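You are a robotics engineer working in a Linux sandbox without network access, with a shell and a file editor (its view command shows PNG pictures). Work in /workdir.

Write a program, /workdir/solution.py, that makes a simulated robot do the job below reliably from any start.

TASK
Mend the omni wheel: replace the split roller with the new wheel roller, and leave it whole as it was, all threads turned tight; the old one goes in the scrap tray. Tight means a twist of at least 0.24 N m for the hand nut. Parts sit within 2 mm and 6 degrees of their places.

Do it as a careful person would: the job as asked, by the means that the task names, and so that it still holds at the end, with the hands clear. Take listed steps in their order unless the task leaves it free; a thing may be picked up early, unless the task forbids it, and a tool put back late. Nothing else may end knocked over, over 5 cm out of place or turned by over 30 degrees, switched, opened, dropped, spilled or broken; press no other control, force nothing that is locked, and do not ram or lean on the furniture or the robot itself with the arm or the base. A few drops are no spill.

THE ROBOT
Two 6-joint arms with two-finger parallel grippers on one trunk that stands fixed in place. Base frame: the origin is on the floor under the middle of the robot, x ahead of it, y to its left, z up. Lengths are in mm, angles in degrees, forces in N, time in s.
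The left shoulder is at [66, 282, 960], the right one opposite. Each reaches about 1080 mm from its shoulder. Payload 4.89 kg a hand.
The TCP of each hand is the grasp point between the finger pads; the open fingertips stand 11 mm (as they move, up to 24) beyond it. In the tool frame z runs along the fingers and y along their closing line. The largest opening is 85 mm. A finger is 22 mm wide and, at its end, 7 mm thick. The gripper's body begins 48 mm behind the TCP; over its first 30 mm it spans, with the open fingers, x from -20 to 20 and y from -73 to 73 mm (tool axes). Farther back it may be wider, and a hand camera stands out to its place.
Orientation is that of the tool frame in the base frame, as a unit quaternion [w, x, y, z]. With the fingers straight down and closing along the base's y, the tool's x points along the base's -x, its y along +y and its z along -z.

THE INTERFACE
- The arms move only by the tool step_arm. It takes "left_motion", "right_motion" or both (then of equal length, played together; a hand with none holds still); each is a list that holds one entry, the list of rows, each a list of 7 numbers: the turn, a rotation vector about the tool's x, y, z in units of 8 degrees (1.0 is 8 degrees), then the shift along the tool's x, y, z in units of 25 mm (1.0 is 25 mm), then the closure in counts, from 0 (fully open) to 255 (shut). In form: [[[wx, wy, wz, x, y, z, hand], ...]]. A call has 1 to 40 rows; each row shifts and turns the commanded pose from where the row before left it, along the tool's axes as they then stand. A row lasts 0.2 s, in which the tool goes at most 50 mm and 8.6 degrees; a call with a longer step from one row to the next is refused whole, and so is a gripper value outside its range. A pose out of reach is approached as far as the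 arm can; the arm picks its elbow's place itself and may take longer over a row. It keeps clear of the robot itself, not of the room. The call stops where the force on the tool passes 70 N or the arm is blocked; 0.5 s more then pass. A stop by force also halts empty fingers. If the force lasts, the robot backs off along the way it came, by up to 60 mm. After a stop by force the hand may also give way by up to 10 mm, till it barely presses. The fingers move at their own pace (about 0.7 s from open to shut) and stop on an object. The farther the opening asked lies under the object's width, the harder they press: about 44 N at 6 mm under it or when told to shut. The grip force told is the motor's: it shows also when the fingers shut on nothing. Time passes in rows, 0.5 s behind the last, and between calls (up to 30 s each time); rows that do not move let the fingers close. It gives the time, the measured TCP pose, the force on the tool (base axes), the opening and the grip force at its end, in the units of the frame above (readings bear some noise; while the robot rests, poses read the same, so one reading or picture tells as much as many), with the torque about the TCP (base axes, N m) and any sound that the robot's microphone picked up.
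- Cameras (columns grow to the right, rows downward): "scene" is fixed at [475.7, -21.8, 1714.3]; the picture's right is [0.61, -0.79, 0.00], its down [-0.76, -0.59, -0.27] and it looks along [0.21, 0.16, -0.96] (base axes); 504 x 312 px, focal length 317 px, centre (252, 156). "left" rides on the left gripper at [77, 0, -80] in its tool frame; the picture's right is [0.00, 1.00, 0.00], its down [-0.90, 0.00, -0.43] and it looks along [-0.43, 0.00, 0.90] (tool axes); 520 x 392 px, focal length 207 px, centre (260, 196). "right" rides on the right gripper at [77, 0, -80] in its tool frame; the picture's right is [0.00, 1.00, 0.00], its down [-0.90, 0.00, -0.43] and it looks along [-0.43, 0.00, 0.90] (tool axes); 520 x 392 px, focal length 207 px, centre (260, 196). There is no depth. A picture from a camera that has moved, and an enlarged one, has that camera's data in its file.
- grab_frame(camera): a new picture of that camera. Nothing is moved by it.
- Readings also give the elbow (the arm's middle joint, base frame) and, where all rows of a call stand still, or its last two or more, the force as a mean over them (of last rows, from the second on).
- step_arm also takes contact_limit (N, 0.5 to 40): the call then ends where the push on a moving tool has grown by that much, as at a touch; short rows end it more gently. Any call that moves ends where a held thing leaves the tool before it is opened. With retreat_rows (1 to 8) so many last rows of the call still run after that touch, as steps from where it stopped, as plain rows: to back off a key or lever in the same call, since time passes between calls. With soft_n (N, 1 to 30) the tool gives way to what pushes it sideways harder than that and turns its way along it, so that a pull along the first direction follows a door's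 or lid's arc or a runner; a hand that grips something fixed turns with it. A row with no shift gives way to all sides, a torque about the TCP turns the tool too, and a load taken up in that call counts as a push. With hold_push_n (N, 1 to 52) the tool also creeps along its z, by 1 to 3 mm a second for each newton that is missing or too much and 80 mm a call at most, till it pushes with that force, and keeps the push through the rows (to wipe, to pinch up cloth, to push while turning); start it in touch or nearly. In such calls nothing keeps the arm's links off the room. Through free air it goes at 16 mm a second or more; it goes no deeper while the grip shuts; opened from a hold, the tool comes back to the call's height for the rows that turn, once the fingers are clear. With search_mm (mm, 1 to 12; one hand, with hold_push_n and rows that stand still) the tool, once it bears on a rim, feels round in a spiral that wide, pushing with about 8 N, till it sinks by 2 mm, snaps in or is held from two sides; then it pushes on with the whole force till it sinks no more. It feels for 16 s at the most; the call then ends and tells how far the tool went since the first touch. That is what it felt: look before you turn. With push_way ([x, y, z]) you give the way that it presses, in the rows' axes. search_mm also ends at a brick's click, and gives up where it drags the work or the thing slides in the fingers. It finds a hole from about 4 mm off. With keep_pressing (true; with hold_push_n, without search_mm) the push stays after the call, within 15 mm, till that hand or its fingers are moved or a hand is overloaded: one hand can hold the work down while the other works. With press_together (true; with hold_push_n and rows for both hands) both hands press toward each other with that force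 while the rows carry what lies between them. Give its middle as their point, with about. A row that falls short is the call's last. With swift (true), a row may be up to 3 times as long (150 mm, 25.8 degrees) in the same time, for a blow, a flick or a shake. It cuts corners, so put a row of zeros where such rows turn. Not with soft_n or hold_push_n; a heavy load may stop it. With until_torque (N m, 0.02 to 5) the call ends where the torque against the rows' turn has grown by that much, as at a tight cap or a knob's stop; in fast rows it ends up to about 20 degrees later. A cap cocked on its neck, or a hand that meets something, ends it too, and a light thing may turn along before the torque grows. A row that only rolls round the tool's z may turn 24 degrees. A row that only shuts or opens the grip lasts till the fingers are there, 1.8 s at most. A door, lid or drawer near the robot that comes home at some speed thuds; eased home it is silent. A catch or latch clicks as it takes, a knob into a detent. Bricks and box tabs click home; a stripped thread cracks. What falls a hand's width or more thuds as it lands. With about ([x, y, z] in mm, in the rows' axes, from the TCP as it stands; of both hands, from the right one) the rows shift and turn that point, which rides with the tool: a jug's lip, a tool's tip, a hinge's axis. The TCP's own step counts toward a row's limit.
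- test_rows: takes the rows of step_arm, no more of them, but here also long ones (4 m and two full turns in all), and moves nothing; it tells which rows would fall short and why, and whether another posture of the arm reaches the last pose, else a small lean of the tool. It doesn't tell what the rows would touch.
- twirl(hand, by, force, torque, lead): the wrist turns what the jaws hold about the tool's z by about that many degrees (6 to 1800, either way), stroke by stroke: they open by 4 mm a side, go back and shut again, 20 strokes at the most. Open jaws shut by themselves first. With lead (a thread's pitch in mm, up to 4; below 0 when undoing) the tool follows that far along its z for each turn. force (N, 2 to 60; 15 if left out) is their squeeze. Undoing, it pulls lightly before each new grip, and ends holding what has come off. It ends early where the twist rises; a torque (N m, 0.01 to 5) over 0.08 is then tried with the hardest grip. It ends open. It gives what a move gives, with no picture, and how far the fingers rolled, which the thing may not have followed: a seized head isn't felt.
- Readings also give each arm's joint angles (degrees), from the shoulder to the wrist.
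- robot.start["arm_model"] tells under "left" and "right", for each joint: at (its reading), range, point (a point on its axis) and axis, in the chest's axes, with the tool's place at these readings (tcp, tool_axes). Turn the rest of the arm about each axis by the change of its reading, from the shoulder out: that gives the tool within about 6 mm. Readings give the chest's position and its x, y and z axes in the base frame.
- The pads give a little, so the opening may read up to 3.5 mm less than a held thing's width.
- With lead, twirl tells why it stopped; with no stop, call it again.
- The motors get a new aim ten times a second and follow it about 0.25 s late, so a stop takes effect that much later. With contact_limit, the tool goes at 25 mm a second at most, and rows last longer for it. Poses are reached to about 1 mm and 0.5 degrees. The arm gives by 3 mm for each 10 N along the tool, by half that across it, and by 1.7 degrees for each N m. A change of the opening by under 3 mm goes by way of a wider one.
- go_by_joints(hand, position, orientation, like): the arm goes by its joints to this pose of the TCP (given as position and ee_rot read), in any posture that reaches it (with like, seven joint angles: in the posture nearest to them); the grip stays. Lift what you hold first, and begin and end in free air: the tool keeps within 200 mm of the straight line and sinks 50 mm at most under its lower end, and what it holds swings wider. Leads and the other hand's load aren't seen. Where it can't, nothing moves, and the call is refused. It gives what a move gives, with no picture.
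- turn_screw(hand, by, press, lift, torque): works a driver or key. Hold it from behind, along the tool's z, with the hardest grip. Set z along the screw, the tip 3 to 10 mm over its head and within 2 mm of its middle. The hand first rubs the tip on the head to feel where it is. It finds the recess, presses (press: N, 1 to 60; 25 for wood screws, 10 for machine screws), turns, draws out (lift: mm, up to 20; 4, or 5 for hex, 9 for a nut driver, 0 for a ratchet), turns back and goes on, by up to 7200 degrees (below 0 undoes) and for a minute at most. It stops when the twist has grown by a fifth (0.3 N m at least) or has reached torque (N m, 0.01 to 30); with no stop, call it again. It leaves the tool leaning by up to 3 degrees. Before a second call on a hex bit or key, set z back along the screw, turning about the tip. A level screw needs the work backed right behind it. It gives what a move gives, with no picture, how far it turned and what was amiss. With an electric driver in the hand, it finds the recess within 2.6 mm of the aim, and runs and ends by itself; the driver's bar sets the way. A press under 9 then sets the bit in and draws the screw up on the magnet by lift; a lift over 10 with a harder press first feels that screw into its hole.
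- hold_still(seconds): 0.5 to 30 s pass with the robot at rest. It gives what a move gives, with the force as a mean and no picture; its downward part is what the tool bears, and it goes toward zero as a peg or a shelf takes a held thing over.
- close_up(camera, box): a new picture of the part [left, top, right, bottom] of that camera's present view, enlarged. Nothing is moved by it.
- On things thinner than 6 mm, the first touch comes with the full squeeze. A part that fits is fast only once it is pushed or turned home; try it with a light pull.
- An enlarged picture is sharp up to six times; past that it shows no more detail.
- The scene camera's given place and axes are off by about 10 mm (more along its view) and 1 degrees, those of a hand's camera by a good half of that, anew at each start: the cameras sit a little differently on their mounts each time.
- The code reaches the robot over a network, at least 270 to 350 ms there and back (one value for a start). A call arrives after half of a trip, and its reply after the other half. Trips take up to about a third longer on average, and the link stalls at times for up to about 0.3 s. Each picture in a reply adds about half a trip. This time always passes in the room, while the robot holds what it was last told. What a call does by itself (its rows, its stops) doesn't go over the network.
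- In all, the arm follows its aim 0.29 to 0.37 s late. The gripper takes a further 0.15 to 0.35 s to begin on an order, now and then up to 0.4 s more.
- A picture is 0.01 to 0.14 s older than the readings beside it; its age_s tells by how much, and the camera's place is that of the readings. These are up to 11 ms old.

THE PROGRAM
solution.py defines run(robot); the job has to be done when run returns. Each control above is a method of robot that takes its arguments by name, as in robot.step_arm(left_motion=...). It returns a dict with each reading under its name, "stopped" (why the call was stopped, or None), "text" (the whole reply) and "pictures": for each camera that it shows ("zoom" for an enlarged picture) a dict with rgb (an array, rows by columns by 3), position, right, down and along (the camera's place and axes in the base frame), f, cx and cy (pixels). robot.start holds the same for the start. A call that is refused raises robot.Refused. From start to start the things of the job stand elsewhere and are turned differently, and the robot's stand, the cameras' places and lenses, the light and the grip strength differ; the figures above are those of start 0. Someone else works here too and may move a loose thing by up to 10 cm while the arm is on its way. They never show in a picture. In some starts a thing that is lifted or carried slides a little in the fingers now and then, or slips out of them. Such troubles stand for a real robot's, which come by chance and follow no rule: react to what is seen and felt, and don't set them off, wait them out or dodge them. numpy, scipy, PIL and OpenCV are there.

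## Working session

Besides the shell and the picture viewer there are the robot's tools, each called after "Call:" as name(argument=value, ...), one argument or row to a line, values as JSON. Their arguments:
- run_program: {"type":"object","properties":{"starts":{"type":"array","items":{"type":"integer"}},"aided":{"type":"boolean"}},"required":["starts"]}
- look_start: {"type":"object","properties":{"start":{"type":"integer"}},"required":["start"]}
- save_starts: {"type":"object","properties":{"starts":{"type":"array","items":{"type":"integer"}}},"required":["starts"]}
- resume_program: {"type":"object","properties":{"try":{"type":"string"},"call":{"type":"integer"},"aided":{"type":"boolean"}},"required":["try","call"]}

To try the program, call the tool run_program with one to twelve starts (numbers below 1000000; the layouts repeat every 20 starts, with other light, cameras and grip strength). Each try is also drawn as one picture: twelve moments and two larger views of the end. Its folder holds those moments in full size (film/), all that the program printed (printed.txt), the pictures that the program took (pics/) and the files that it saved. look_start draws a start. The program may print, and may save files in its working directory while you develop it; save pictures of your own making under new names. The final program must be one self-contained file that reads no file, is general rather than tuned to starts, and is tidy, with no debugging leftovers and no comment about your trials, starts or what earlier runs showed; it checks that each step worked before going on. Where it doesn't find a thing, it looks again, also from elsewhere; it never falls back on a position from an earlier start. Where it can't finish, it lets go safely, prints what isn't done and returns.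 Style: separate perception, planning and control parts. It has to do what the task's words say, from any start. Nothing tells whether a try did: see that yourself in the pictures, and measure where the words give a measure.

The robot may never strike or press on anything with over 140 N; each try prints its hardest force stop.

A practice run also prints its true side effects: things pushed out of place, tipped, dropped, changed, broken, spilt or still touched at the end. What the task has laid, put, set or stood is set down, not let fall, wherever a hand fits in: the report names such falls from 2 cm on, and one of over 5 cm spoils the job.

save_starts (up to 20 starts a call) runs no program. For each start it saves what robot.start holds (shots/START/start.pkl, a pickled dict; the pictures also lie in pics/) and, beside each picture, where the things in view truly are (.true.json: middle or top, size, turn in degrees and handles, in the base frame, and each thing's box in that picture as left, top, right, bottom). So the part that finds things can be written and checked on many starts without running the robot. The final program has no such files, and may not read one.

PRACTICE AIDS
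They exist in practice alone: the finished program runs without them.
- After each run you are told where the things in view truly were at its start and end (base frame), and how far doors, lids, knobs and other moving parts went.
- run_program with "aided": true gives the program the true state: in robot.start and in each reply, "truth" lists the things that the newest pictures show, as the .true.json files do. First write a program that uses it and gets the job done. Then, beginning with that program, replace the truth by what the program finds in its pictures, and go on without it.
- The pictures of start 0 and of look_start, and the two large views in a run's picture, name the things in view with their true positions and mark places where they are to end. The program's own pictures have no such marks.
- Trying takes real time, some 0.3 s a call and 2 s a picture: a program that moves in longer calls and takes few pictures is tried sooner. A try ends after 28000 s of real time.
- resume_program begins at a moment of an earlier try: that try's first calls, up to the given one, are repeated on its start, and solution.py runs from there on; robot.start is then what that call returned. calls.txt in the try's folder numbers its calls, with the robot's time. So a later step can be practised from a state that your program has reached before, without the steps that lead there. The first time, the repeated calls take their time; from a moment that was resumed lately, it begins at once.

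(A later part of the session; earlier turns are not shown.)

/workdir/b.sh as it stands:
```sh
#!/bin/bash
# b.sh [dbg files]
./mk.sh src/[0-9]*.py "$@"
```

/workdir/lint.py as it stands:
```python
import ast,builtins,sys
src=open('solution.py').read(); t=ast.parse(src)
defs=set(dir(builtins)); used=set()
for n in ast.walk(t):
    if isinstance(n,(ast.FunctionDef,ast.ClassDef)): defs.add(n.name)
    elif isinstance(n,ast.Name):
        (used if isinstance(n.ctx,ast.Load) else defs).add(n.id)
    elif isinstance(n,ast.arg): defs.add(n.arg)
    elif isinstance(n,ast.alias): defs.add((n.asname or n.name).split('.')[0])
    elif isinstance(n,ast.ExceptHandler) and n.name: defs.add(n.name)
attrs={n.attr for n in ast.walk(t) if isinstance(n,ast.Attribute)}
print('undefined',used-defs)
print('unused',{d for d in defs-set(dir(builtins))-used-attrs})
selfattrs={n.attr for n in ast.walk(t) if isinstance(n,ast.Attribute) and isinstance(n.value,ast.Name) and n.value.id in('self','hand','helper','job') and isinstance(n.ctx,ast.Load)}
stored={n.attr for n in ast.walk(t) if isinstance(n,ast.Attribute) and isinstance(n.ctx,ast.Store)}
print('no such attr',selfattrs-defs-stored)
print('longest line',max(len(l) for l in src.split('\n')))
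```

```bash
cd /workdir && ./b.sh && python lint.py; wc -l solution.py; cat mk.sh; cat x_dbg.py
```

```text
1360 solution.py
undefined set()
unused {'_', '__matmul__', '__init__'}
no such attr set()
longest line 116
1360 solution.py
#!/bin/bash
cat "$@" > solution.py && python -c "import ast;ast.parse(open('solution.py').read())" && wc -l solution.py


# ---------------------------------------------------------------- debug layer
import pickle, traceback, functools, time as _time
np.set_printoptions(suppress=True, precision=2, linewidth=220)
DBG = dict(t=0.0, n=0, depth=0, truth={}, job=None, log=None, look=0)
TRUE_NAME = {"hub cap": "hub cap", "hand nut": "hand nut", "sprocket": "drive sprocket", "cover": "wheel cover",
             "split roller": "split roller", "hub": "wheel hub"}
def L(*a):
    if DBG['log'] is None: DBG['log'] = open('log.txt', 'w')
    print(f"{DBG['n']:4d} {DBG['t']:6.1f} " + '  ' * DBG['depth'] + ' '.join(str(x) for x in a), file=DBG['log'], flush=True)
def fmt(x):
    if isinstance(x, Pose): return f"<{x.p.round(2)} y{x.yaw:.1f} t{min(x.tilt,180-x.tilt):.1f}>"
    if isinstance(x, Part): return x.name
    if isinstance(x, View): return f"view{getattr(x,'n','')}"
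    if isinstance(x, (tuple, list)): return '(' + ', '.join(fmt(y) for y in x[:8]) + ')'
    if isinstance(x, (float, np.floating)): return f"{x:.2f}"
    if isinstance(x, np.ndarray): return str(x.round(2))
    if isinstance(x, (Hand, Job, Eye)): return ''
    if isinstance(x, partial): return x.func.__name__
    if callable(x): return getattr(x, '__name__', '?')
    if isinstance(x, dict): return '{' + ', '.join(f'{fmt(k)}: {fmt(v)}' for k, v in x.items()) + '}'
    return str(x)
class Proxy:
    def __init__(s, r): s.r = r; s.start = r.start; s.Refused = r.Refused
    def __getattr__(s, name):
        f = getattr(s.r, name)
        def call(**k):
            DBG['n'] += 1
            try: o = f(**k)
            except s.r.Refused as e:
                L('REFUSED', name, e); raise
            DBG['t'] = o.get('time', DBG['t'])
            if o.get('truth'): DBG['truth'] = o['truth']
            if name == 'step_arm':
                side = 'left' if 'left_motion' in k else 'right'
                rows = k[side + '_motion'][0]
                opts = {a: (np.round(b, 1).tolist() if a == 'push_way' else b) for a, b in k.items() if not a.endswith('motion')}
                extra = [l[:150] for l in o['text'].split('\n') if not l.startswith(('left_', 'right_', 'chest', 'time', 'right joints', 'left joints')) and l.strip()]
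                w, x, y, z = o[side + '_ee_rot']; R = Rotation.from_quat([x, y, z, w]).as_matrix()
                L(f". {side[0]}{len(rows)} g{rows[-1][6]:.0f} {opts if opts else ''} p={np.array(o[side+'_position'])} y{bearing(R[:,1])-90:.1f} F={np.array(o[side+'_ft_force'])} Tz={o[side+'_ft_torque'][2]} w={o[side+'_width']}",
                  *(['STOP'] if o['stopped'] else []), *extra)
            return o
        return call
def traced(f, label, before=True):
    @functools.wraps(f)
    def g(*a, **k):
        args = ' '.join(x for x in map(fmt, a) if x)
        if before: L('>', label, args)
        DBG['depth'] += 1; c = _time.process_time()
        try: r = f(*a, **k)
        except (Failure, Mishap) as e:
            DBG['depth'] -= 1; L('!!', label, type(e).__name__, e); raise
        DBG['depth'] -= 1
        if r is not None or not before: L('<', label, '' if before else args, '=>', fmt(r), f'[{_time.process_time()-c:.1f}s]' if not before else '')
        return r
    return g
import inspect
for _n, _f in list(vars(Job).items()):
    if inspect.isfunction(_f) and not inspect.isgeneratorfunction(_f) and _n not in ('__init__', 'seat', 'on_wheel', 'steps', 'travel', 'clearance', 'height_over', 'carried_pose', 'things', 'loose_grasp'):
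        setattr(Job, _n, traced(_f, _n))
for _n in ('match_part', 'measure_part', 'measure_held', 'measure_on_shaft', 'spot_wheel', 'measure_wheel', 'calibrate', 'green_shares', 'choose_spots'):
    globals()[_n] = traced(globals()[_n], _n, False)
_look = Eye.look
def look(self, *a, **k):
    v = _look(self, *a, **k); DBG['look'] += 1; v.n = DBG['look']
    d = dict(vars(v)); d['rgb'] = np.clip(v.rgb, 0, 255).astype(np.uint8); d['truth'] = DBG['truth']
    for key in ('told', 'camera', 'tool'): d[key] = (d[key].p, d[key].R)
    pickle.dump(d, open(f"v{v.n:03d}.pkl", 'wb'))
    tr = ''
    if a and DBG['truth']:
        near = sorted((t for t in DBG['truth'] if 'centre' in t), key=lambda t: np.linalg.norm(np.array(t['centre']) - a[0]))[:1]
        tr = ' '.join(f"TRUE {t['name']} {t['centre']} y{t['yaw']} t{t.get('tilt')}" for t in near)
    load = self.hand.load
    if load and DBG['truth']:
        near = min((t for t in DBG['truth'] if 'centre' in t), key=lambda t: np.linalg.norm(np.array(t['centre']) - self.hand.pose.outer([0, 0, 21])))
        tr = f"HELD {near['name']} intool {self.hand.pose.inner(near['centre']).round(1)} y{near['yaw']} t{near.get('tilt')}"
    L('@ view', v.n, *map(fmt, a), tr)
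    return v
Eye.look = look
_run = run
def run(robot):
    try: _run(Proxy(robot))
    except Exception:
        L(traceback.format_exc()); print(traceback.format_exc()[-600:])
    print('sim time', DBG['t'], 'calls', DBG['n'], 'looks', DBG['look'])
```

Call:
run_program(
  starts=[100,101,102,103,104,105,106,107,108,109,110,111],
)

```text
start 100: the program ran to its end; ended at 811 s after 330 calls; force stops 0; side effects: none; picture: runs/024_start100/film.png
truly, at the start (base frame, mm): wheel roller middle [775.0, -17.0, 764.0], turned 0.0 degrees; wheel roller middle [819.0, 1.0, 764.0], turned 45.0 degrees; wheel roller middle [837.0, 45.0, 764.0], turned 90.0 degrees; wheel roller middle [819.0, 89.0, 764.0], turned 135.0 degrees; wheel roller middle [775.0, 107.0, 764.0], turned 180.0 degrees; wheel roller middle [731.0, 89.0, 764.0], turned -135.0 degrees; wheel roller middle [713.0, 45.0, 764.0], turned -90.0 degrees; wheel roller middle [629.0, 93.0, 757.0], turned -107.0 degrees; wheel cover middle [775.0, 45.0, 776.0], turned -90.0 degrees; drive sprocket middle [775.0, 45.0, 793.0], turned -90.0 degrees; hand nut middle [775.0, 45.0, 808.0], turned -90.0 degrees; hub cap middle [775.0, 45.0, 824.0], turned -90.0 degrees; split roller middle [731.0, 1.0, 764.0], turned -45.0 degrees; omni scrap top [688.0, -124.0, 744.0], turned 63.0 degrees; folded t-shirt middle [778.0, 384.0, 771.0], turned -89.0 degrees; roller cradle middle [630.0, 93.0, 749.0], turned -107.0 degrees
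truly, at the end (base frame, mm): wheel roller middle [773.0, -17.0, 764.0], turned -2.0 degrees; wheel roller middle [818.0, 0.0, 764.0], turned 43.0 degrees; wheel roller middle [837.0, 43.0, 764.0], turned 88.0 degrees; wheel roller middle [820.0, 87.0, 764.0], turned 133.0 degrees; wheel roller middle [777.0, 107.0, 764.0], turned 178.0 degrees; wheel roller middle [733.0, 90.0, 764.0], turned -137.0 degrees; wheel roller middle [713.0, 47.0, 764.0], turned -92.0 degrees; wheel roller middle [730.0, 2.0, 764.0], turned -47.0 degrees; wheel cover middle [775.0, 45.0, 776.0], turned -92.0 degrees; drive sprocket middle [775.0, 45.0, 793.0], turned -92.0 degrees; hand nut middle [775.0, 45.0, 808.0], turned -25.0 degrees; hub cap middle [775.0, 45.0, 824.0], turned 1.0 degrees; split roller middle [680.0, -117.0, 755.0], turned -33.0 degrees; omni scrap top [688.0, -124.0, 744.0], turned 63.0 degrees
done: find the wheel, the new roller and the tray
done: take off the hub cap
done: take off the hand nut
done: take off the sprocket
done: take off the cover
done: put the split roller in the scrap tray
done: fit the new roller
done: put back the cover
done: put back the sprocket
done: screw the hand nut tight
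done: push on the hub cap
done: check the wheel and the tray

start 101: the program ran to its end; ended at 821 s after 339 calls; force stops 0; side effects: none; picture: runs/024_start101/film.png
truly, at the start (base frame, mm): wheel roller middle [642.0, -30.0, 764.0], turned -45.0 degrees; wheel roller middle [686.0, -48.0, 764.0], turned 0.0 degrees; wheel roller middle [730.0, -30.0, 764.0], turned 45.0 degrees; wheel roller middle [748.0, 14.0, 764.0], turned 90.0 degrees; wheel roller middle [730.0, 58.0, 764.0], turned 135.0 degrees; wheel roller middle [686.0, 76.0, 764.0], turned 180.0 degrees; wheel roller middle [642.0, 58.0, 764.0], turned -135.0 degrees; wheel roller middle [827.0, 3.0, 757.0], turned -120.0 degrees; wheel cover middle [686.0, 14.0, 776.0], turned -135.0 degrees; drive sprocket middle [686.0, 14.0, 793.0], turned -135.0 degrees; hand nut middle [686.0, 14.0, 808.0], turned -135.0 degrees; hub cap middle [686.0, 14.0, 824.0], turned -135.0 degrees; split roller middle [624.0, 14.0, 764.0], turned -90.0 degrees; omni scrap top [595.0, -122.0, 744.0], turned -169.0 degrees; scrap tray middle [595.0, -122.0, 753.0], turned -169.0 degrees; wheel hub middle [686.0, 14.0, 789.0], turned -135.0 degrees
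truly, at the end (base frame, mm): wheel roller middle [641.0, -29.0, 764.0], turned -47.0 degrees; wheel roller middle [684.0, -48.0, 764.0], turned -2.0 degrees; wheel roller middle [729.0, -31.0, 764.0], turned 43.0 degrees; wheel roller middle [748.0, 13.0, 764.0], turned 88.0 degrees; wheel roller middle [731.0, 57.0, 764.0], turned 133.0 degrees; wheel roller middle [688.0, 76.0, 764.0], turned 178.0 degrees; wheel roller middle [643.0, 60.0, 764.0], turned -137.0 degrees; wheel roller middle [624.0, 16.0, 764.0], turned 88.0 degrees; wheel cover middle [686.0, 14.0, 776.0], turned -137.0 degrees; drive sprocket middle [686.0, 14.0, 793.0], turned -137.0 degrees; hand nut middle [686.0, 14.0, 808.0], turned -60.0 degrees; hub cap middle [686.0, 14.0, 824.0], turned -47.0 degrees; split roller middle [596.0, -121.0, 755.0], turned -78.0 degrees; omni scrap top [595.0, -122.0, 744.0], turned -169.0 degrees
done: find the wheel, the new roller and the tray
done: take off the hub cap
done: take off the hand nut
done: take off the sprocket
done: take off the cover
done: put the split roller in the scrap tray
done: fit the new roller
done: put back the cover
done: put back the sprocket
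done: screw the hand nut tight
done: push on the hub cap
done: check the wheel and the tray

start 102: the program ran to its end; ended at 793 s after 347 calls; force stops 0; side effects: none; picture: runs/024_start102/film.png
truly, at the start (base frame, mm): wheel roller middle [536.0, 6.0, 764.0], turned -45.0 degrees; wheel roller middle [580.0, -13.0, 764.0], turned 0.0 degrees; wheel roller middle [624.0, 6.0, 764.0], turned 45.0 degrees; wheel roller middle [642.0, 49.0, 764.0], turned 90.0 degrees; wheel roller middle [624.0, 93.0, 764.0], turned 135.0 degrees; wheel roller middle [580.0, 111.0, 764.0], turned 180.0 degrees; wheel roller middle [536.0, 93.0, 764.0], turned -135.0 degrees; wheel roller middle [622.0, 220.0, 757.0], turned -170.0 degrees; wheel cover middle [580.0, 49.0, 776.0], turned -135.0 degrees; drive sprocket middle [580.0, 49.0, 793.0], turned -135.0 degrees; hand nut middle [580.0, 49.0, 808.0], turned -135.0 degrees; hub cap middle [580.0, 49.0, 824.0], turned -135.0 degrees; split roller middle [518.0, 49.0, 764.0], turned -90.0 degrees; omni scrap top [491.0, -120.0, 744.0], turned -149.0 degrees; scrap tray middle [491.0, -120.0, 753.0], turned -149.0 degrees; roller cradle middle [622.0, 219.0, 749.0], turned -170.0 degrees
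truly, at the end (base frame, mm): wheel roller middle [535.0, 7.0, 764.0], turned -47.0 degrees; wheel roller middle [578.0, -13.0, 764.0], turned -2.0 degrees; wheel roller middle [623.0, 5.0, 764.0], turned 44.0 degrees; wheel roller middle [642.0, 48.0, 764.0], turned 88.0 degrees; wheel roller middle [624.0, 92.0, 764.0], turned 133.0 degrees; wheel roller middle [581.0, 112.0, 764.0], turned 178.0 degrees; wheel roller middle [537.0, 95.0, 764.0], turned -137.0 degrees; wheel roller middle [518.0, 51.0, 764.0], turned 88.0 degrees; wheel cover middle [580.0, 50.0, 776.0], turned -137.0 degrees; drive sprocket middle [580.0, 50.0, 793.0], turned -137.0 degrees; hand nut middle [580.0, 49.0, 808.0], turned -91.0 degrees; hub cap middle [580.0, 49.0, 824.0], turned -58.0 degrees; split roller middle [488.0, -115.0, 755.0], turned -54.0 degrees; omni scrap top [490.0, -121.0, 744.0], turned -149.0 degrees; roller cradle middle [622.0, 219.0, 749.0], turned -170.0 degrees
done: find the wheel, the new roller and the tray
done: take off the hub cap
done: take off the hand nut
done: take off the sprocket
done: take off the cover
done: put the split roller in the scrap tray
done: fit the new roller
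done: put back the cover
done: put back the sprocket
done: screw the hand nut tight
done: push on the hub cap
done: check the wheel and the tray

start 103: the program ran to its end; ended at 818 s after 340 calls; force stops 0; side effects: none; picture: runs/024_start103/film.png
truly, at the start (base frame, mm): wheel roller middle [536.0, 6.0, 764.0], turned -45.0 degrees; wheel roller middle [580.0, -13.0, 764.0], turned 0.0 degrees; wheel roller middle [624.0, 6.0, 764.0], turned 45.0 degrees; wheel roller middle [642.0, 49.0, 764.0], turned 90.0 degrees; wheel roller middle [624.0, 93.0, 764.0], turned 135.0 degrees; wheel roller middle [580.0, 111.0, 764.0], turned 180.0 degrees; wheel roller middle [536.0, 93.0, 764.0], turned -135.0 degrees; wheel roller middle [734.0, 131.0, 757.0], turned -124.0 degrees; wheel cover middle [580.0, 49.0, 776.0], turned -135.0 degrees; drive sprocket middle [580.0, 49.0, 793.0], turned -135.0 degrees; hand nut middle [580.0, 49.0, 808.0], turned -135.0 degrees; hub cap middle [580.0, 49.0, 824.0], turned -135.0 degrees; split roller middle [518.0, 49.0, 764.0], turned -90.0 degrees; omni scrap top [385.0, -25.0, 744.0], turned -137.0 degrees; wheel leaflet middle [859.0, -195.0, 873.0], turned -132.0 degrees; wheel hub middle [580.0, 49.0, 789.0], turned -135.0 degrees
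truly, at the end (base frame, mm): wheel roller middle [535.0, 7.0, 764.0], turned -47.0 degrees; wheel roller middle [578.0, -12.0, 764.0], turned -2.0 degrees; wheel roller middle [623.0, 5.0, 764.0], turned 44.0 degrees; wheel roller middle [642.0, 48.0, 764.0], turned 89.0 degrees; wheel roller middle [625.0, 92.0, 764.0], turned 133.0 degrees; wheel roller middle [581.0, 112.0, 764.0], turned 178.0 degrees; wheel roller middle [537.0, 95.0, 764.0], turned -137.0 degrees; wheel roller middle [518.0, 52.0, 764.0], turned 88.0 degrees; wheel cover middle [580.0, 50.0, 776.0], turned -137.0 degrees; drive sprocket middle [580.0, 50.0, 793.0], turned -137.0 degrees; hand nut middle [580.0, 50.0, 808.0], turned -64.0 degrees; hub cap middle [580.0, 50.0, 824.0], turned -45.0 degrees; split roller middle [378.0, -21.0, 755.0], turned -42.0 degrees; omni scrap top [384.0, -25.0, 744.0], turned -137.0 degrees
done: find the wheel, the new roller and the tray
done: take off the hub cap
done: take off the hand nut
done: take off the sprocket
done: take off the cover
done: put the split roller in the scrap tray
done: fit the new roller
done: put back the cover
done: put back the sprocket
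done: screw the hand nut tight
done: push on the hub cap
done: check the wheel and the tray

start 104: the program ran to its end; ended at 805 s after 340 calls; force stops 0; side effects: none; picture: runs/024_start104/film.png
truly, at the start (base frame, mm): wheel roller middle [607.0, 6.0, 764.0], turned -45.0 degrees; wheel roller middle [651.0, -13.0, 764.0], turned 0.0 degrees; wheel roller middle [694.0, 6.0, 764.0], turned 45.0 degrees; wheel roller middle [713.0, 49.0, 764.0], turned 90.0 degrees; wheel roller middle [694.0, 93.0, 764.0], turned 135.0 degrees; wheel roller middle [651.0, 111.0, 764.0], turned 180.0 degrees; wheel roller middle [607.0, 93.0, 764.0], turned -135.0 degrees; wheel roller middle [809.0, 108.0, 757.0], turned -142.0 degrees; wheel cover middle [651.0, 49.0, 776.0], turned -135.0 degrees; drive sprocket middle [651.0, 49.0, 793.0], turned -135.0 degrees; hand nut middle [651.0, 49.0, 808.0], turned -135.0 degrees; hub cap middle [651.0, 49.0, 824.0], turned -135.0 degrees; split roller middle [589.0, 49.0, 764.0], turned -90.0 degrees; omni scrap top [469.0, -17.0, 744.0], turned -108.0 degrees; scrap tray middle [469.0, -17.0, 753.0], turned -108.0 degrees; wheel hub middle [651.0, 49.0, 789.0], turned -135.0 degrees
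truly, at the end (base frame, mm): wheel roller middle [605.0, 7.0, 764.0], turned -47.0 degrees; wheel roller middle [648.0, -12.0, 764.0], turned -2.0 degrees; wheel roller middle [693.0, 4.0, 764.0], turned 43.0 degrees; wheel roller middle [712.0, 48.0, 764.0], turned 88.0 degrees; wheel roller middle [695.0, 92.0, 764.0], turned 133.0 degrees; wheel roller middle [652.0, 112.0, 764.0], turned 178.0 degrees; wheel roller middle [608.0, 95.0, 764.0], turned -137.0 degrees; wheel roller middle [589.0, 51.0, 764.0], turned 88.0 degrees; wheel cover middle [651.0, 50.0, 776.0], turned -137.0 degrees; drive sprocket middle [651.0, 50.0, 793.0], turned -137.0 degrees; hand nut middle [651.0, 49.0, 808.0], turned -61.0 degrees; hub cap middle [651.0, 49.0, 824.0], turned -43.0 degrees; split roller middle [466.0, -16.0, 755.0], turned -18.0 degrees; omni scrap top [469.0, -17.0, 744.0], turned -108.0 degrees
done: find the wheel, the new roller and the tray
done: take off the hub cap
done: take off the hand nut
done: take off the sprocket
done: take off the cover
done: put the split roller in the scrap tray
done: fit the new roller
done: put back the cover
done: put back the sprocket
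done: screw the hand nut tight
done: push on the hub cap
done: check the wheel and the tray

start 105: the program ran to its end; ended at 823 s after 348 calls; force stops 0; side effects: none; picture: runs/024_start105/film.png
truly, at the start (base frame, mm): wheel roller middle [536.0, 6.0, 764.0], turned -45.0 degrees; wheel roller middle [580.0, -13.0, 764.0], turned 0.0 degrees; wheel roller middle [624.0, 6.0, 764.0], turned 45.0 degrees; wheel roller middle [642.0, 49.0, 764.0], turned 90.0 degrees; wheel roller middle [624.0, 93.0, 764.0], turned 135.0 degrees; wheel roller middle [580.0, 111.0, 764.0], turned 180.0 degrees; wheel roller middle [536.0, 93.0, 764.0], turned -135.0 degrees; wheel roller middle [597.0, 229.0, 757.0], turned -164.0 degrees; wheel cover middle [580.0, 49.0, 776.0], turned -135.0 degrees; drive sprocket middle [580.0, 49.0, 793.0], turned -135.0 degrees; hand nut middle [580.0, 49.0, 808.0], turned -135.0 degrees; hub cap middle [580.0, 49.0, 824.0], turned -135.0 degrees; split roller middle [518.0, 49.0, 764.0], turned -90.0 degrees; omni scrap top [497.0, 166.0, 744.0], turned 38.0 degrees; roller cradle middle [597.0, 228.0, 749.0], turned -164.0 degrees; folded t-shirt middle [821.0, 287.0, 771.0], turned -134.0 degrees
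truly, at the end (base frame, mm): wheel roller middle [535.0, 7.0, 764.0], turned -47.0 degrees; wheel roller middle [578.0, -13.0, 764.0], turned -2.0 degrees; wheel roller middle [622.0, 4.0, 764.0], turned 44.0 degrees; wheel roller middle [642.0, 47.0, 764.0], turned 88.0 degrees; wheel roller middle [625.0, 91.0, 764.0], turned 133.0 degrees; wheel roller middle [582.0, 112.0, 764.0], turned 178.0 degrees; wheel roller middle [537.0, 95.0, 764.0], turned -137.0 degrees; wheel roller middle [518.0, 51.0, 764.0], turned 88.0 degrees; wheel cover middle [580.0, 49.0, 776.0], turned -136.0 degrees; drive sprocket middle [580.0, 49.0, 793.0], turned -137.0 degrees; hand nut middle [580.0, 50.0, 808.0], turned -61.0 degrees; hub cap middle [580.0, 50.0, 824.0], turned -39.0 degrees; split roller middle [489.0, 171.0, 755.0], turned -42.0 degrees; omni scrap top [497.0, 166.0, 744.0], turned 38.0 degrees; scrap tray middle [497.0, 166.0, 753.0], turned 38.0 degrees; roller cradle middle [597.0, 228.0, 749.0], turned -164.0 degrees
done: find the wheel, the new roller and the tray
done: take off the hub cap
done: take off the hand nut
done: take off the sprocket
done: take off the cover
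done: put the split roller in the scrap tray
done: fit the new roller
done: put back the cover
done: put back the sprocket
done: screw the hand nut tight
done: push on the hub cap
done: check the wheel and the tray

start 106: the program ran to its end; ended at 822 s after 346 calls; force stops 0; side effects: none; picture: runs/024_start106/film.png
truly, at the start (base frame, mm): wheel roller middle [501.0, 41.0, 764.0], turned -45.0 degrees; wheel roller middle [544.0, 23.0, 764.0], turned 0.0 degrees; wheel roller middle [588.0, 41.0, 764.0], turned 45.0 degrees; wheel roller middle [606.0, 85.0, 764.0], turned 90.0 degrees; wheel roller middle [588.0, 129.0, 764.0], turned 135.0 degrees; wheel roller middle [544.0, 147.0, 764.0], turned 180.0 degrees; wheel roller middle [501.0, 129.0, 764.0], turned -135.0 degrees; wheel roller middle [609.0, 239.0, 757.0], turned -126.0 degrees; wheel cover middle [544.0, 85.0, 776.0], turned -135.0 degrees; drive sprocket middle [544.0, 85.0, 793.0], turned -135.0 degrees; hand nut middle [544.0, 85.0, 808.0], turned -135.0 degrees; hub cap middle [544.0, 85.0, 824.0], turned -135.0 degrees; split roller middle [482.0, 85.0, 764.0], turned -90.0 degrees; omni scrap top [379.0, -5.0, 744.0], turned -159.0 degrees; folded t-shirt middle [786.0, 323.0, 771.0], turned -134.0 degrees; wheel hub middle [544.0, 85.0, 789.0], turned -135.0 degrees
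truly, at the end (base frame, mm): wheel roller middle [499.0, 42.0, 764.0], turned -47.0 degrees; wheel roller middle [543.0, 23.0, 764.0], turned -2.0 degrees; wheel roller middle [588.0, 40.0, 764.0], turned 43.0 degrees; wheel roller middle [607.0, 83.0, 764.0], turned 88.0 degrees; wheel roller middle [590.0, 128.0, 764.0], turned 133.0 degrees; wheel roller middle [547.0, 147.0, 764.0], turned 178.0 degrees; wheel roller middle [502.0, 130.0, 764.0], turned -137.0 degrees; wheel roller middle [482.0, 86.0, 764.0], turned 88.0 degrees; wheel cover middle [545.0, 85.0, 776.0], turned -137.0 degrees; drive sprocket middle [544.0, 85.0, 793.0], turned -137.0 degrees; hand nut middle [544.0, 85.0, 808.0], turned -61.0 degrees; hub cap middle [544.0, 85.0, 824.0], turned -46.0 degrees; split roller middle [378.0, 0.0, 755.0], turned -66.0 degrees; omni scrap top [379.0, -4.0, 744.0], turned -159.0 degrees; roller cradle middle [610.0, 239.0, 749.0], turned -126.0 degrees
done: find the wheel, the new roller and the tray
done: take off the hub cap
done: take off the hand nut
done: take off the sprocket
done: take off the cover
done: put the split roller in the scrap tray
done: fit the new roller
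done: put back the cover
done: put back the sprocket
done: screw the hand nut tight
done: push on the hub cap
done: check the wheel and the tray

start 107: the program ran to its end; ended at 816 s after 338 calls; force stops 0; side effects: none; picture: runs/024_start107/film.png
truly, at the start (base frame, mm): wheel roller middle [571.0, -30.0, 764.0], turned -45.0 degrees; wheel roller middle [615.0, -48.0, 764.0], turned 0.0 degrees; wheel roller middle [659.0, -30.0, 764.0], turned 45.0 degrees; wheel roller middle [677.0, 14.0, 764.0], turned 90.0 degrees; wheel roller middle [659.0, 58.0, 764.0], turned 135.0 degrees; wheel roller middle [615.0, 76.0, 764.0], turned 180.0 degrees; wheel roller middle [571.0, 58.0, 764.0], turned -135.0 degrees; wheel roller middle [684.0, 161.0, 757.0], turned -159.0 degrees; wheel cover middle [615.0, 14.0, 776.0], turned -135.0 degrees; drive sprocket middle [615.0, 14.0, 793.0], turned -135.0 degrees; hand nut middle [615.0, 14.0, 808.0], turned -135.0 degrees; hub cap middle [615.0, 14.0, 824.0], turned -135.0 degrees; split roller middle [553.0, 14.0, 764.0], turned -90.0 degrees; omni scrap top [623.0, -190.0, 744.0], turned -160.0 degrees; scrap tray middle [623.0, -190.0, 753.0], turned -160.0 degrees; wheel leaflet middle [886.0, -221.0, 873.0], turned -140.0 degrees
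truly, at the end (base frame, mm): wheel roller middle [570.0, -28.0, 764.0], turned -47.0 degrees; wheel roller middle [613.0, -48.0, 764.0], turned -2.0 degrees; wheel roller middle [658.0, -31.0, 764.0], turned 43.0 degrees; wheel roller middle [677.0, 13.0, 764.0], turned 88.0 degrees; wheel roller middle [660.0, 57.0, 764.0], turned 133.0 degrees; wheel roller middle [617.0, 76.0, 764.0], turned 178.0 degrees; wheel roller middle [573.0, 60.0, 764.0], turned -137.0 degrees; wheel roller middle [553.0, 16.0, 764.0], turned 88.0 degrees; wheel cover middle [615.0, 14.0, 776.0], turned -137.0 degrees; drive sprocket middle [615.0, 14.0, 793.0], turned -137.0 degrees; hand nut middle [615.0, 14.0, 808.0], turned -61.0 degrees; hub cap middle [615.0, 14.0, 824.0], turned -41.0 degrees; split roller middle [622.0, -184.0, 755.0], turned -66.0 degrees; omni scrap top [623.0, -190.0, 744.0], turned -160.0 degrees
done: find the wheel, the new roller and the tray
done: take off the hub cap
done: take off the hand nut
done: take off the sprocket
done: take off the cover
done: put the split roller in the scrap tray
done: fit the new roller
done: put back the cover
done: put back the sprocket
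done: screw the hand nut tight
done: push on the hub cap
done: check the wheel and the tray

start 108: the program ran to its end; ended at 797 s after 327 calls; force stops 0; side effects: none; picture: runs/024_start108/film.png
truly, at the start (base frame, mm): wheel roller middle [571.0, 41.0, 764.0], turned -45.0 degrees; wheel roller middle [615.0, 23.0, 764.0], turned 0.0 degrees; wheel roller middle [659.0, 41.0, 764.0], turned 45.0 degrees; wheel roller middle [677.0, 85.0, 764.0], turned 90.0 degrees; wheel roller middle [659.0, 129.0, 764.0], turned 135.0 degrees; wheel roller middle [615.0, 147.0, 764.0], turned 180.0 degrees; wheel roller middle [571.0, 129.0, 764.0], turned -135.0 degrees; wheel roller middle [778.0, 112.0, 757.0], turned -172.0 degrees; wheel cover middle [615.0, 85.0, 776.0], turned -135.0 degrees; drive sprocket middle [615.0, 85.0, 793.0], turned -135.0 degrees; hand nut middle [615.0, 85.0, 808.0], turned -135.0 degrees; hub cap middle [615.0, 85.0, 824.0], turned -135.0 degrees; split roller middle [553.0, 85.0, 764.0], turned -90.0 degrees; omni scrap top [460.0, -16.0, 744.0], turned 163.0 degrees; scrap tray middle [460.0, -16.0, 753.0], turned 163.0 degrees; folded t-shirt middle [857.0, 323.0, 771.0], turned -134.0 degrees
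truly, at the end (base frame, mm): wheel roller middle [570.0, 42.0, 764.0], turned -47.0 degrees; wheel roller middle [613.0, 23.0, 764.0], turned -1.0 degrees; wheel roller middle [657.0, 40.0, 764.0], turned 43.0 degrees; wheel roller middle [677.0, 83.0, 764.0], turned 88.0 degrees; wheel roller middle [661.0, 127.0, 764.0], turned 133.0 degrees; wheel roller middle [617.0, 147.0, 764.0], turned 178.0 degrees; wheel roller middle [573.0, 130.0, 764.0], turned -137.0 degrees; wheel roller middle [553.0, 86.0, 764.0], turned 88.0 degrees; wheel cover middle [615.0, 85.0, 776.0], turned -137.0 degrees; drive sprocket middle [615.0, 85.0, 793.0], turned -137.0 degrees; hand nut middle [615.0, 85.0, 808.0], turned -57.0 degrees; hub cap middle [615.0, 85.0, 824.0], turned -40.0 degrees; split roller middle [455.0, -16.0, 755.0], turned -102.0 degrees; omni scrap top [461.0, -16.0, 744.0], turned 163.0 degrees
done: find the wheel, the new roller and the tray
done: take off the hub cap
done: take off the hand nut
done: take off the sprocket
done: take off the cover
done: put the split roller in the scrap tray
done: fit the new roller
done: put back the cover
done: put back the sprocket
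done: screw the hand nut tight
done: push on the hub cap
done: check the wheel and the tray

start 109: the program ran to its end; ended at 803 s after 336 calls; force stops 0; side effects: none; picture: runs/024_start109/film.png
truly, at the start (base frame, mm): wheel roller middle [642.0, 41.0, 764.0], turned -45.0 degrees; wheel roller middle [686.0, 23.0, 764.0], turned 0.0 degrees; wheel roller middle [730.0, 41.0, 764.0], turned 45.0 degrees; wheel roller middle [748.0, 85.0, 764.0], turned 90.0 degrees; wheel roller middle [730.0, 129.0, 764.0], turned 135.0 degrees; wheel roller middle [686.0, 147.0, 764.0], turned 180.0 degrees; wheel roller middle [642.0, 129.0, 764.0], turned -135.0 degrees; wheel roller middle [813.0, 162.0, 757.0], turned -126.0 degrees; wheel cover middle [686.0, 85.0, 776.0], turned -135.0 degrees; drive sprocket middle [686.0, 85.0, 793.0], turned -135.0 degrees; hand nut middle [686.0, 85.0, 808.0], turned -135.0 degrees; hub cap middle [686.0, 85.0, 824.0], turned -135.0 degrees; split roller middle [624.0, 85.0, 764.0], turned -90.0 degrees; omni scrap top [562.0, -52.0, 744.0], turned -132.0 degrees; scrap tray middle [562.0, -52.0, 753.0], turned -132.0 degrees; folded t-shirt middle [927.0, 323.0, 771.0], turned -134.0 degrees
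truly, at the end (base frame, mm): wheel roller middle [641.0, 42.0, 764.0], turned -47.0 degrees; wheel roller middle [684.0, 23.0, 764.0], turned -2.0 degrees; wheel roller middle [728.0, 40.0, 764.0], turned 43.0 degrees; wheel roller middle [748.0, 83.0, 764.0], turned 88.0 degrees; wheel roller middle [731.0, 127.0, 764.0], turned 133.0 degrees; wheel roller middle [687.0, 147.0, 764.0], turned 179.0 degrees; wheel roller middle [643.0, 130.0, 764.0], turned -137.0 degrees; wheel roller middle [624.0, 86.0, 764.0], turned 88.0 degrees; wheel cover middle [686.0, 85.0, 776.0], turned -137.0 degrees; drive sprocket middle [686.0, 85.0, 793.0], turned -137.0 degrees; hand nut middle [686.0, 85.0, 808.0], turned -55.0 degrees; hub cap middle [686.0, 85.0, 824.0], turned -45.0 degrees; split roller middle [558.0, -48.0, 755.0], turned -42.0 degrees; omni scrap top [562.0, -52.0, 744.0], turned -132.0 degrees
done: find the wheel, the new roller and the tray
done: take off the hub cap
done: take off the hand nut
done: take off the sprocket
done: take off the cover
done: put the split roller in the scrap tray
done: fit the new roller
done: put back the cover
done: put back the sprocket
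done: screw the hand nut tight
done: push on the hub cap
done: check the wheel and the tray

start 110: the program ran to its end; ended at 777 s after 334 calls; force stops 0; side effects: none; picture: runs/024_start110/film.png
truly, at the start (base frame, mm): wheel roller middle [501.0, 41.0, 764.0], turned -45.0 degrees; wheel roller middle [544.0, 23.0, 764.0], turned 0.0 degrees; wheel roller middle [588.0, 41.0, 764.0], turned 45.0 degrees; wheel roller middle [606.0, 85.0, 764.0], turned 90.0 degrees; wheel roller middle [588.0, 129.0, 764.0], turned 135.0 degrees; wheel roller middle [544.0, 147.0, 764.0], turned 180.0 degrees; wheel roller middle [501.0, 129.0, 764.0], turned -135.0 degrees; wheel roller middle [638.0, 165.0, 757.0], turned -118.0 degrees; wheel cover middle [544.0, 85.0, 776.0], turned -135.0 degrees; drive sprocket middle [544.0, 85.0, 793.0], turned -135.0 degrees; hand nut middle [544.0, 85.0, 808.0], turned -135.0 degrees; hub cap middle [544.0, 85.0, 824.0], turned -135.0 degrees; split roller middle [482.0, 85.0, 764.0], turned -90.0 degrees; omni scrap top [395.0, -2.0, 744.0], turned 148.0 degrees; wheel leaflet middle [753.0, -155.0, 873.0], turned -121.0 degrees; wheel hub middle [544.0, 85.0, 789.0], turned -135.0 degrees
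truly, at the end (base frame, mm): wheel roller middle [499.0, 42.0, 764.0], turned -47.0 degrees; wheel roller middle [542.0, 23.0, 764.0], turned -2.0 degrees; wheel roller middle [587.0, 39.0, 764.0], turned 43.0 degrees; wheel roller middle [606.0, 82.0, 764.0], turned 88.0 degrees; wheel roller middle [590.0, 127.0, 764.0], turned 133.0 degrees; wheel roller middle [547.0, 147.0, 764.0], turned 178.0 degrees; wheel roller middle [502.0, 130.0, 764.0], turned -137.0 degrees; wheel roller middle [482.0, 87.0, 764.0], turned 88.0 degrees; wheel cover middle [544.0, 85.0, 776.0], turned -137.0 degrees; drive sprocket middle [544.0, 85.0, 793.0], turned -137.0 degrees; hand nut middle [544.0, 85.0, 808.0], turned -61.0 degrees; hub cap middle [544.0, 85.0, 824.0], turned -46.0 degrees; split roller middle [382.0, 6.0, 755.0], turned -126.0 degrees; omni scrap top [395.0, -2.0, 744.0], turned 148.0 degrees
done: find the wheel, the new roller and the tray
done: take off the hub cap
done: take off the hand nut
done: take off the sprocket
done: take off the cover
done: put the split roller in the scrap tray
done: fit the new roller
done: put back the cover
done: put back the sprocket
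done: screw the hand nut tight
done: push on the hub cap
done: check the wheel and the tray

start 111: the program ran to its end; ended at 809 s after 348 calls; force stops 0; side effects: none; picture: runs/024_start111/film.png
truly, at the start (base frame, mm): wheel roller middle [607.0, 6.0, 764.0], turned -45.0 degrees; wheel roller middle [651.0, -13.0, 764.0], turned 0.0 degrees; wheel roller middle [694.0, 6.0, 764.0], turned 45.0 degrees; wheel roller middle [713.0, 49.0, 764.0], turned 90.0 degrees; wheel roller middle [694.0, 93.0, 764.0], turned 135.0 degrees; wheel roller middle [651.0, 111.0, 764.0], turned 180.0 degrees; wheel roller middle [607.0, 93.0, 764.0], turned -135.0 degrees; wheel roller middle [604.0, 162.0, 757.0], turned -150.0 degrees; wheel cover middle [651.0, 49.0, 776.0], turned -135.0 degrees; drive sprocket middle [651.0, 49.0, 793.0], turned -135.0 degrees; hand nut middle [651.0, 49.0, 808.0], turned -135.0 degrees; hub cap middle [651.0, 49.0, 824.0], turned -135.0 degrees; split roller middle [589.0, 49.0, 764.0], turned -90.0 degrees; omni scrap top [538.0, -61.0, 744.0], turned -118.0 degrees; scrap tray middle [538.0, -61.0, 753.0], turned -118.0 degrees; roller cradle middle [604.0, 161.0, 749.0], turned -150.0 degrees
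truly, at the end (base frame, mm): wheel roller middle [606.0, 7.0, 764.0], turned -47.0 degrees; wheel roller middle [649.0, -12.0, 764.0], turned -2.0 degrees; wheel roller middle [693.0, 5.0, 764.0], turned 43.0 degrees; wheel roller middle [712.0, 48.0, 764.0], turned 88.0 degrees; wheel roller middle [696.0, 92.0, 764.0], turned 133.0 degrees; wheel roller middle [652.0, 112.0, 764.0], turned 178.0 degrees; wheel roller middle [608.0, 95.0, 764.0], turned -137.0 degrees; wheel roller middle [589.0, 51.0, 764.0], turned 88.0 degrees; wheel cover middle [650.0, 49.0, 776.0], turned -137.0 degrees; drive sprocket middle [650.0, 50.0, 793.0], turned -137.0 degrees; hand nut middle [651.0, 50.0, 808.0], turned -57.0 degrees; hub cap middle [651.0, 50.0, 824.0], turned -52.0 degrees; split roller middle [532.0, -57.0, 755.0], turned -30.0 degrees; omni scrap top [538.0, -61.0, 744.0], turned -118.0 degrees
done: find the wheel, the new roller and the tray
done: take off the hub cap
done: take off the hand nut
done: take off the sprocket
done: take off the cover
done: put the split roller in the scrap tray
done: fit the new roller
done: put back the cover
done: put back the sprocket
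done: screw the hand nut tight
done: push on the hub cap
done: check the wheel and the tray
```

View /workdir/runs/024_start105/film.png

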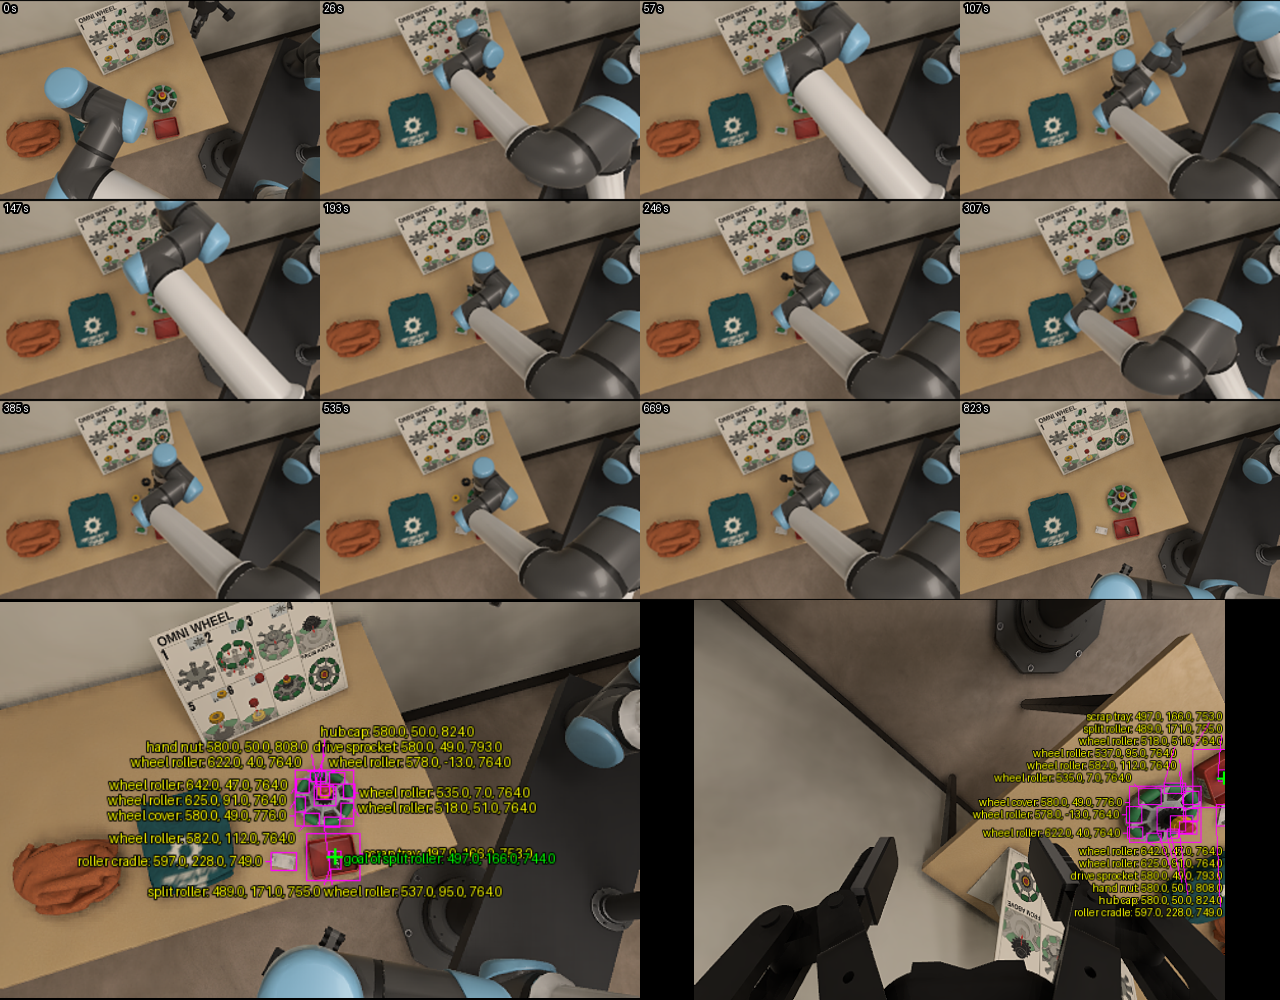

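```bash
cd /workdir && mkdir -p good_024 && cp -r src solution.py good_024/; ls runs/024_start105; ls runs/024_start105/film; head -5 runs/024_start105/calls.txt; cat t_lib.py; cat x_drop.py; cat vw.py
```

```text
calls.txt
film
film.png
pics
printed.txt
solution.py
00_0s.png
01_26s.png
02_57s.png
03_107s.png
04_147s.png
05_193s.png
06_246s.png
07_307s.png
08_385s.png
09_535s.png
10_669s.png
11_823s.png
1 1.5 s step_arm
2 3.1 s step_arm
3 5.9 s step_arm
4 10.5 s step_arm
5 10.8 s grab_frame
import sys,pickle,time,glob,os,re
from PIL import Image
exec(''.join(open(f).read() for f in sorted(glob.glob('src/[0-3]*.py'))))
np.set_printoptions(suppress=True,precision=2,linewidth=200)
PARTS={p.name:p for p in (CAP,NUT,SPROCKET,COVER,NEW_ROLLER,OLD_ROLLER,HUB,TRAY)}
def load(f): return pickle.load(open(f,'rb'))
def V(run,n):
    d=load(f'runs/{run}/v{int(n):03d}.pkl'); v=View.__new__(View); v.__dict__.update(d); v.rgb=v.rgb.astype(np.float32)
    for k in('told','camera','tool'): setattr(v,k,Pose(*d[k]))
    return v
def draw(view,items,sc=2,reach=.5,label=''):
    im=cv2.resize(np.clip(view.rgb,0,255).astype(np.uint8),None,fx=sc,fy=sc,interpolation=cv2.INTER_CUBIC)
    for part,pose in items:
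        e=find_edges(view,part,pose,reach); ms=e.misses(view,pose)
        pts=part.shape.outline(pose.inner(view.camera.p))[0]; pts=pose.outer(pts); pts=pts[view.sees(pts)]
        for u in view.project(pts): cv2.circle(im,tuple(np.round((u+.5)*sc-.5).astype(int)),1,(0,0,255),-1)
        for u,m in zip(e.pixels,ms): cv2.circle(im,tuple(np.round((u+.5)*sc-.5).astype(int)),1,(0,255,255) if abs(m)<1 else (255,0,255),-1)
    cv2.putText(im,label,(4,14),0,.5,(255,255,0),1)
    return im
def save(ims,cols=2,f='v/a.png'):
    h=max(i.shape[0] for i in ims); w=max(i.shape[1] for i in ims)
    ims=[np.pad(i,((0,h-i.shape[0]),(0,w-i.shape[1]),(0,0))) for i in ims]
    while len(ims)%cols: ims.append(ims[0]*0)
    Image.fromarray(np.vstack([np.hstack(ims[i:i+cols]) for i in range(0,len(ims),cols)])).save(f)
def held_cases(run):
    for l in open(f'runs/{run}/log.txt'):
        m=re.search(r'measure_held view(\d+) ([a-z ]+?) <\[([^\]]*)\] y(\S+) t',l)
        if m: yield int(m[1]),PARTS[m[2]],Pose.level([float(x) for x in m[3].split()],float(m[4]))

# ---- practice only: let parts fall over the wheel and record how they lie
import json
def _true(name):
    t=[t for t in DBG['truth'] if t['name']==TRUE_NAME[name]]
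    return t[0] if t else None
def run(robot):
    robot=Proxy(robot); job=Job(robot); rec=[]
    rng=np.random.default_rng(int(abs(robot.start['left_position'][0]*10+robot.start['left_ft_force'][0]*1000+robot.start['right_ft_force'][1]*7000)))
    try:
        job.survey()
        for part in (*STACK,OLD_ROLLER):
            try: job.take(part)
            except Mishap as m: print(part.name,m); job.let_wheel_go(); break
            r=rng.uniform(18,92); a=rng.uniform(0,360)
            job.travel(tool_at(job.hub.p+r*heading(a)+108*UP,job.hand.easy_yaw(job.hub.p)))
            job.hand.set_opening(part.opening); job.hand.rest(6); job.held=None
            ns=[]; t=None
            for v in job.overlook(job.hub.p): ns.append(v.n); t=_true(part.name) or t
            for swing in (120,0,-120):
                job.travel(viewpoint(job.hand,job.hub.p+15*UP,swing,0,0,240)); ns.append(job.eye.look(job.hub.p+5*UP,125).n); t=_true(part.name) or t
            if t:
                c=np.array(t['centre'])
                for swing in (-120,0,120):
                    job.travel(viewpoint(job.hand,c,swing,0,0,205)); ns.append(job.eye.look(c,part.radius+25).n); t=_true(part.name) or t
                print(f"{part.name} r{r:.0f} -> r{flat_distance(t['centre'],job.hub.p):.0f} z{t['centre'][2]-767:.0f} t{t['tilt']}")
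            else: print(part.name,'not in view')
            rec.append(dict(part=part.name,views=ns,true=t,hub=[*job.hub.p,job.hub.yaw])); json.dump(rec,open('drops.json','w'))
            job.where[part]=Pose.level(t['centre'] if t else [0,0,0])
            if t and flat_distance(t['centre'],job.hub.p)<8: break
    except Exception: print(traceback.format_exc()[-200:])
# vw.py run cols scale n n n   (or run:n)
exec(open('t_lib.py').read())
run,cols,sc=sys.argv[1],int(sys.argv[2]),float(sys.argv[3])
save([draw(V(*(n.split(':') if ':' in n else (run,n))),[],sc,label=n) for n in sys.argv[4:]],cols)
```

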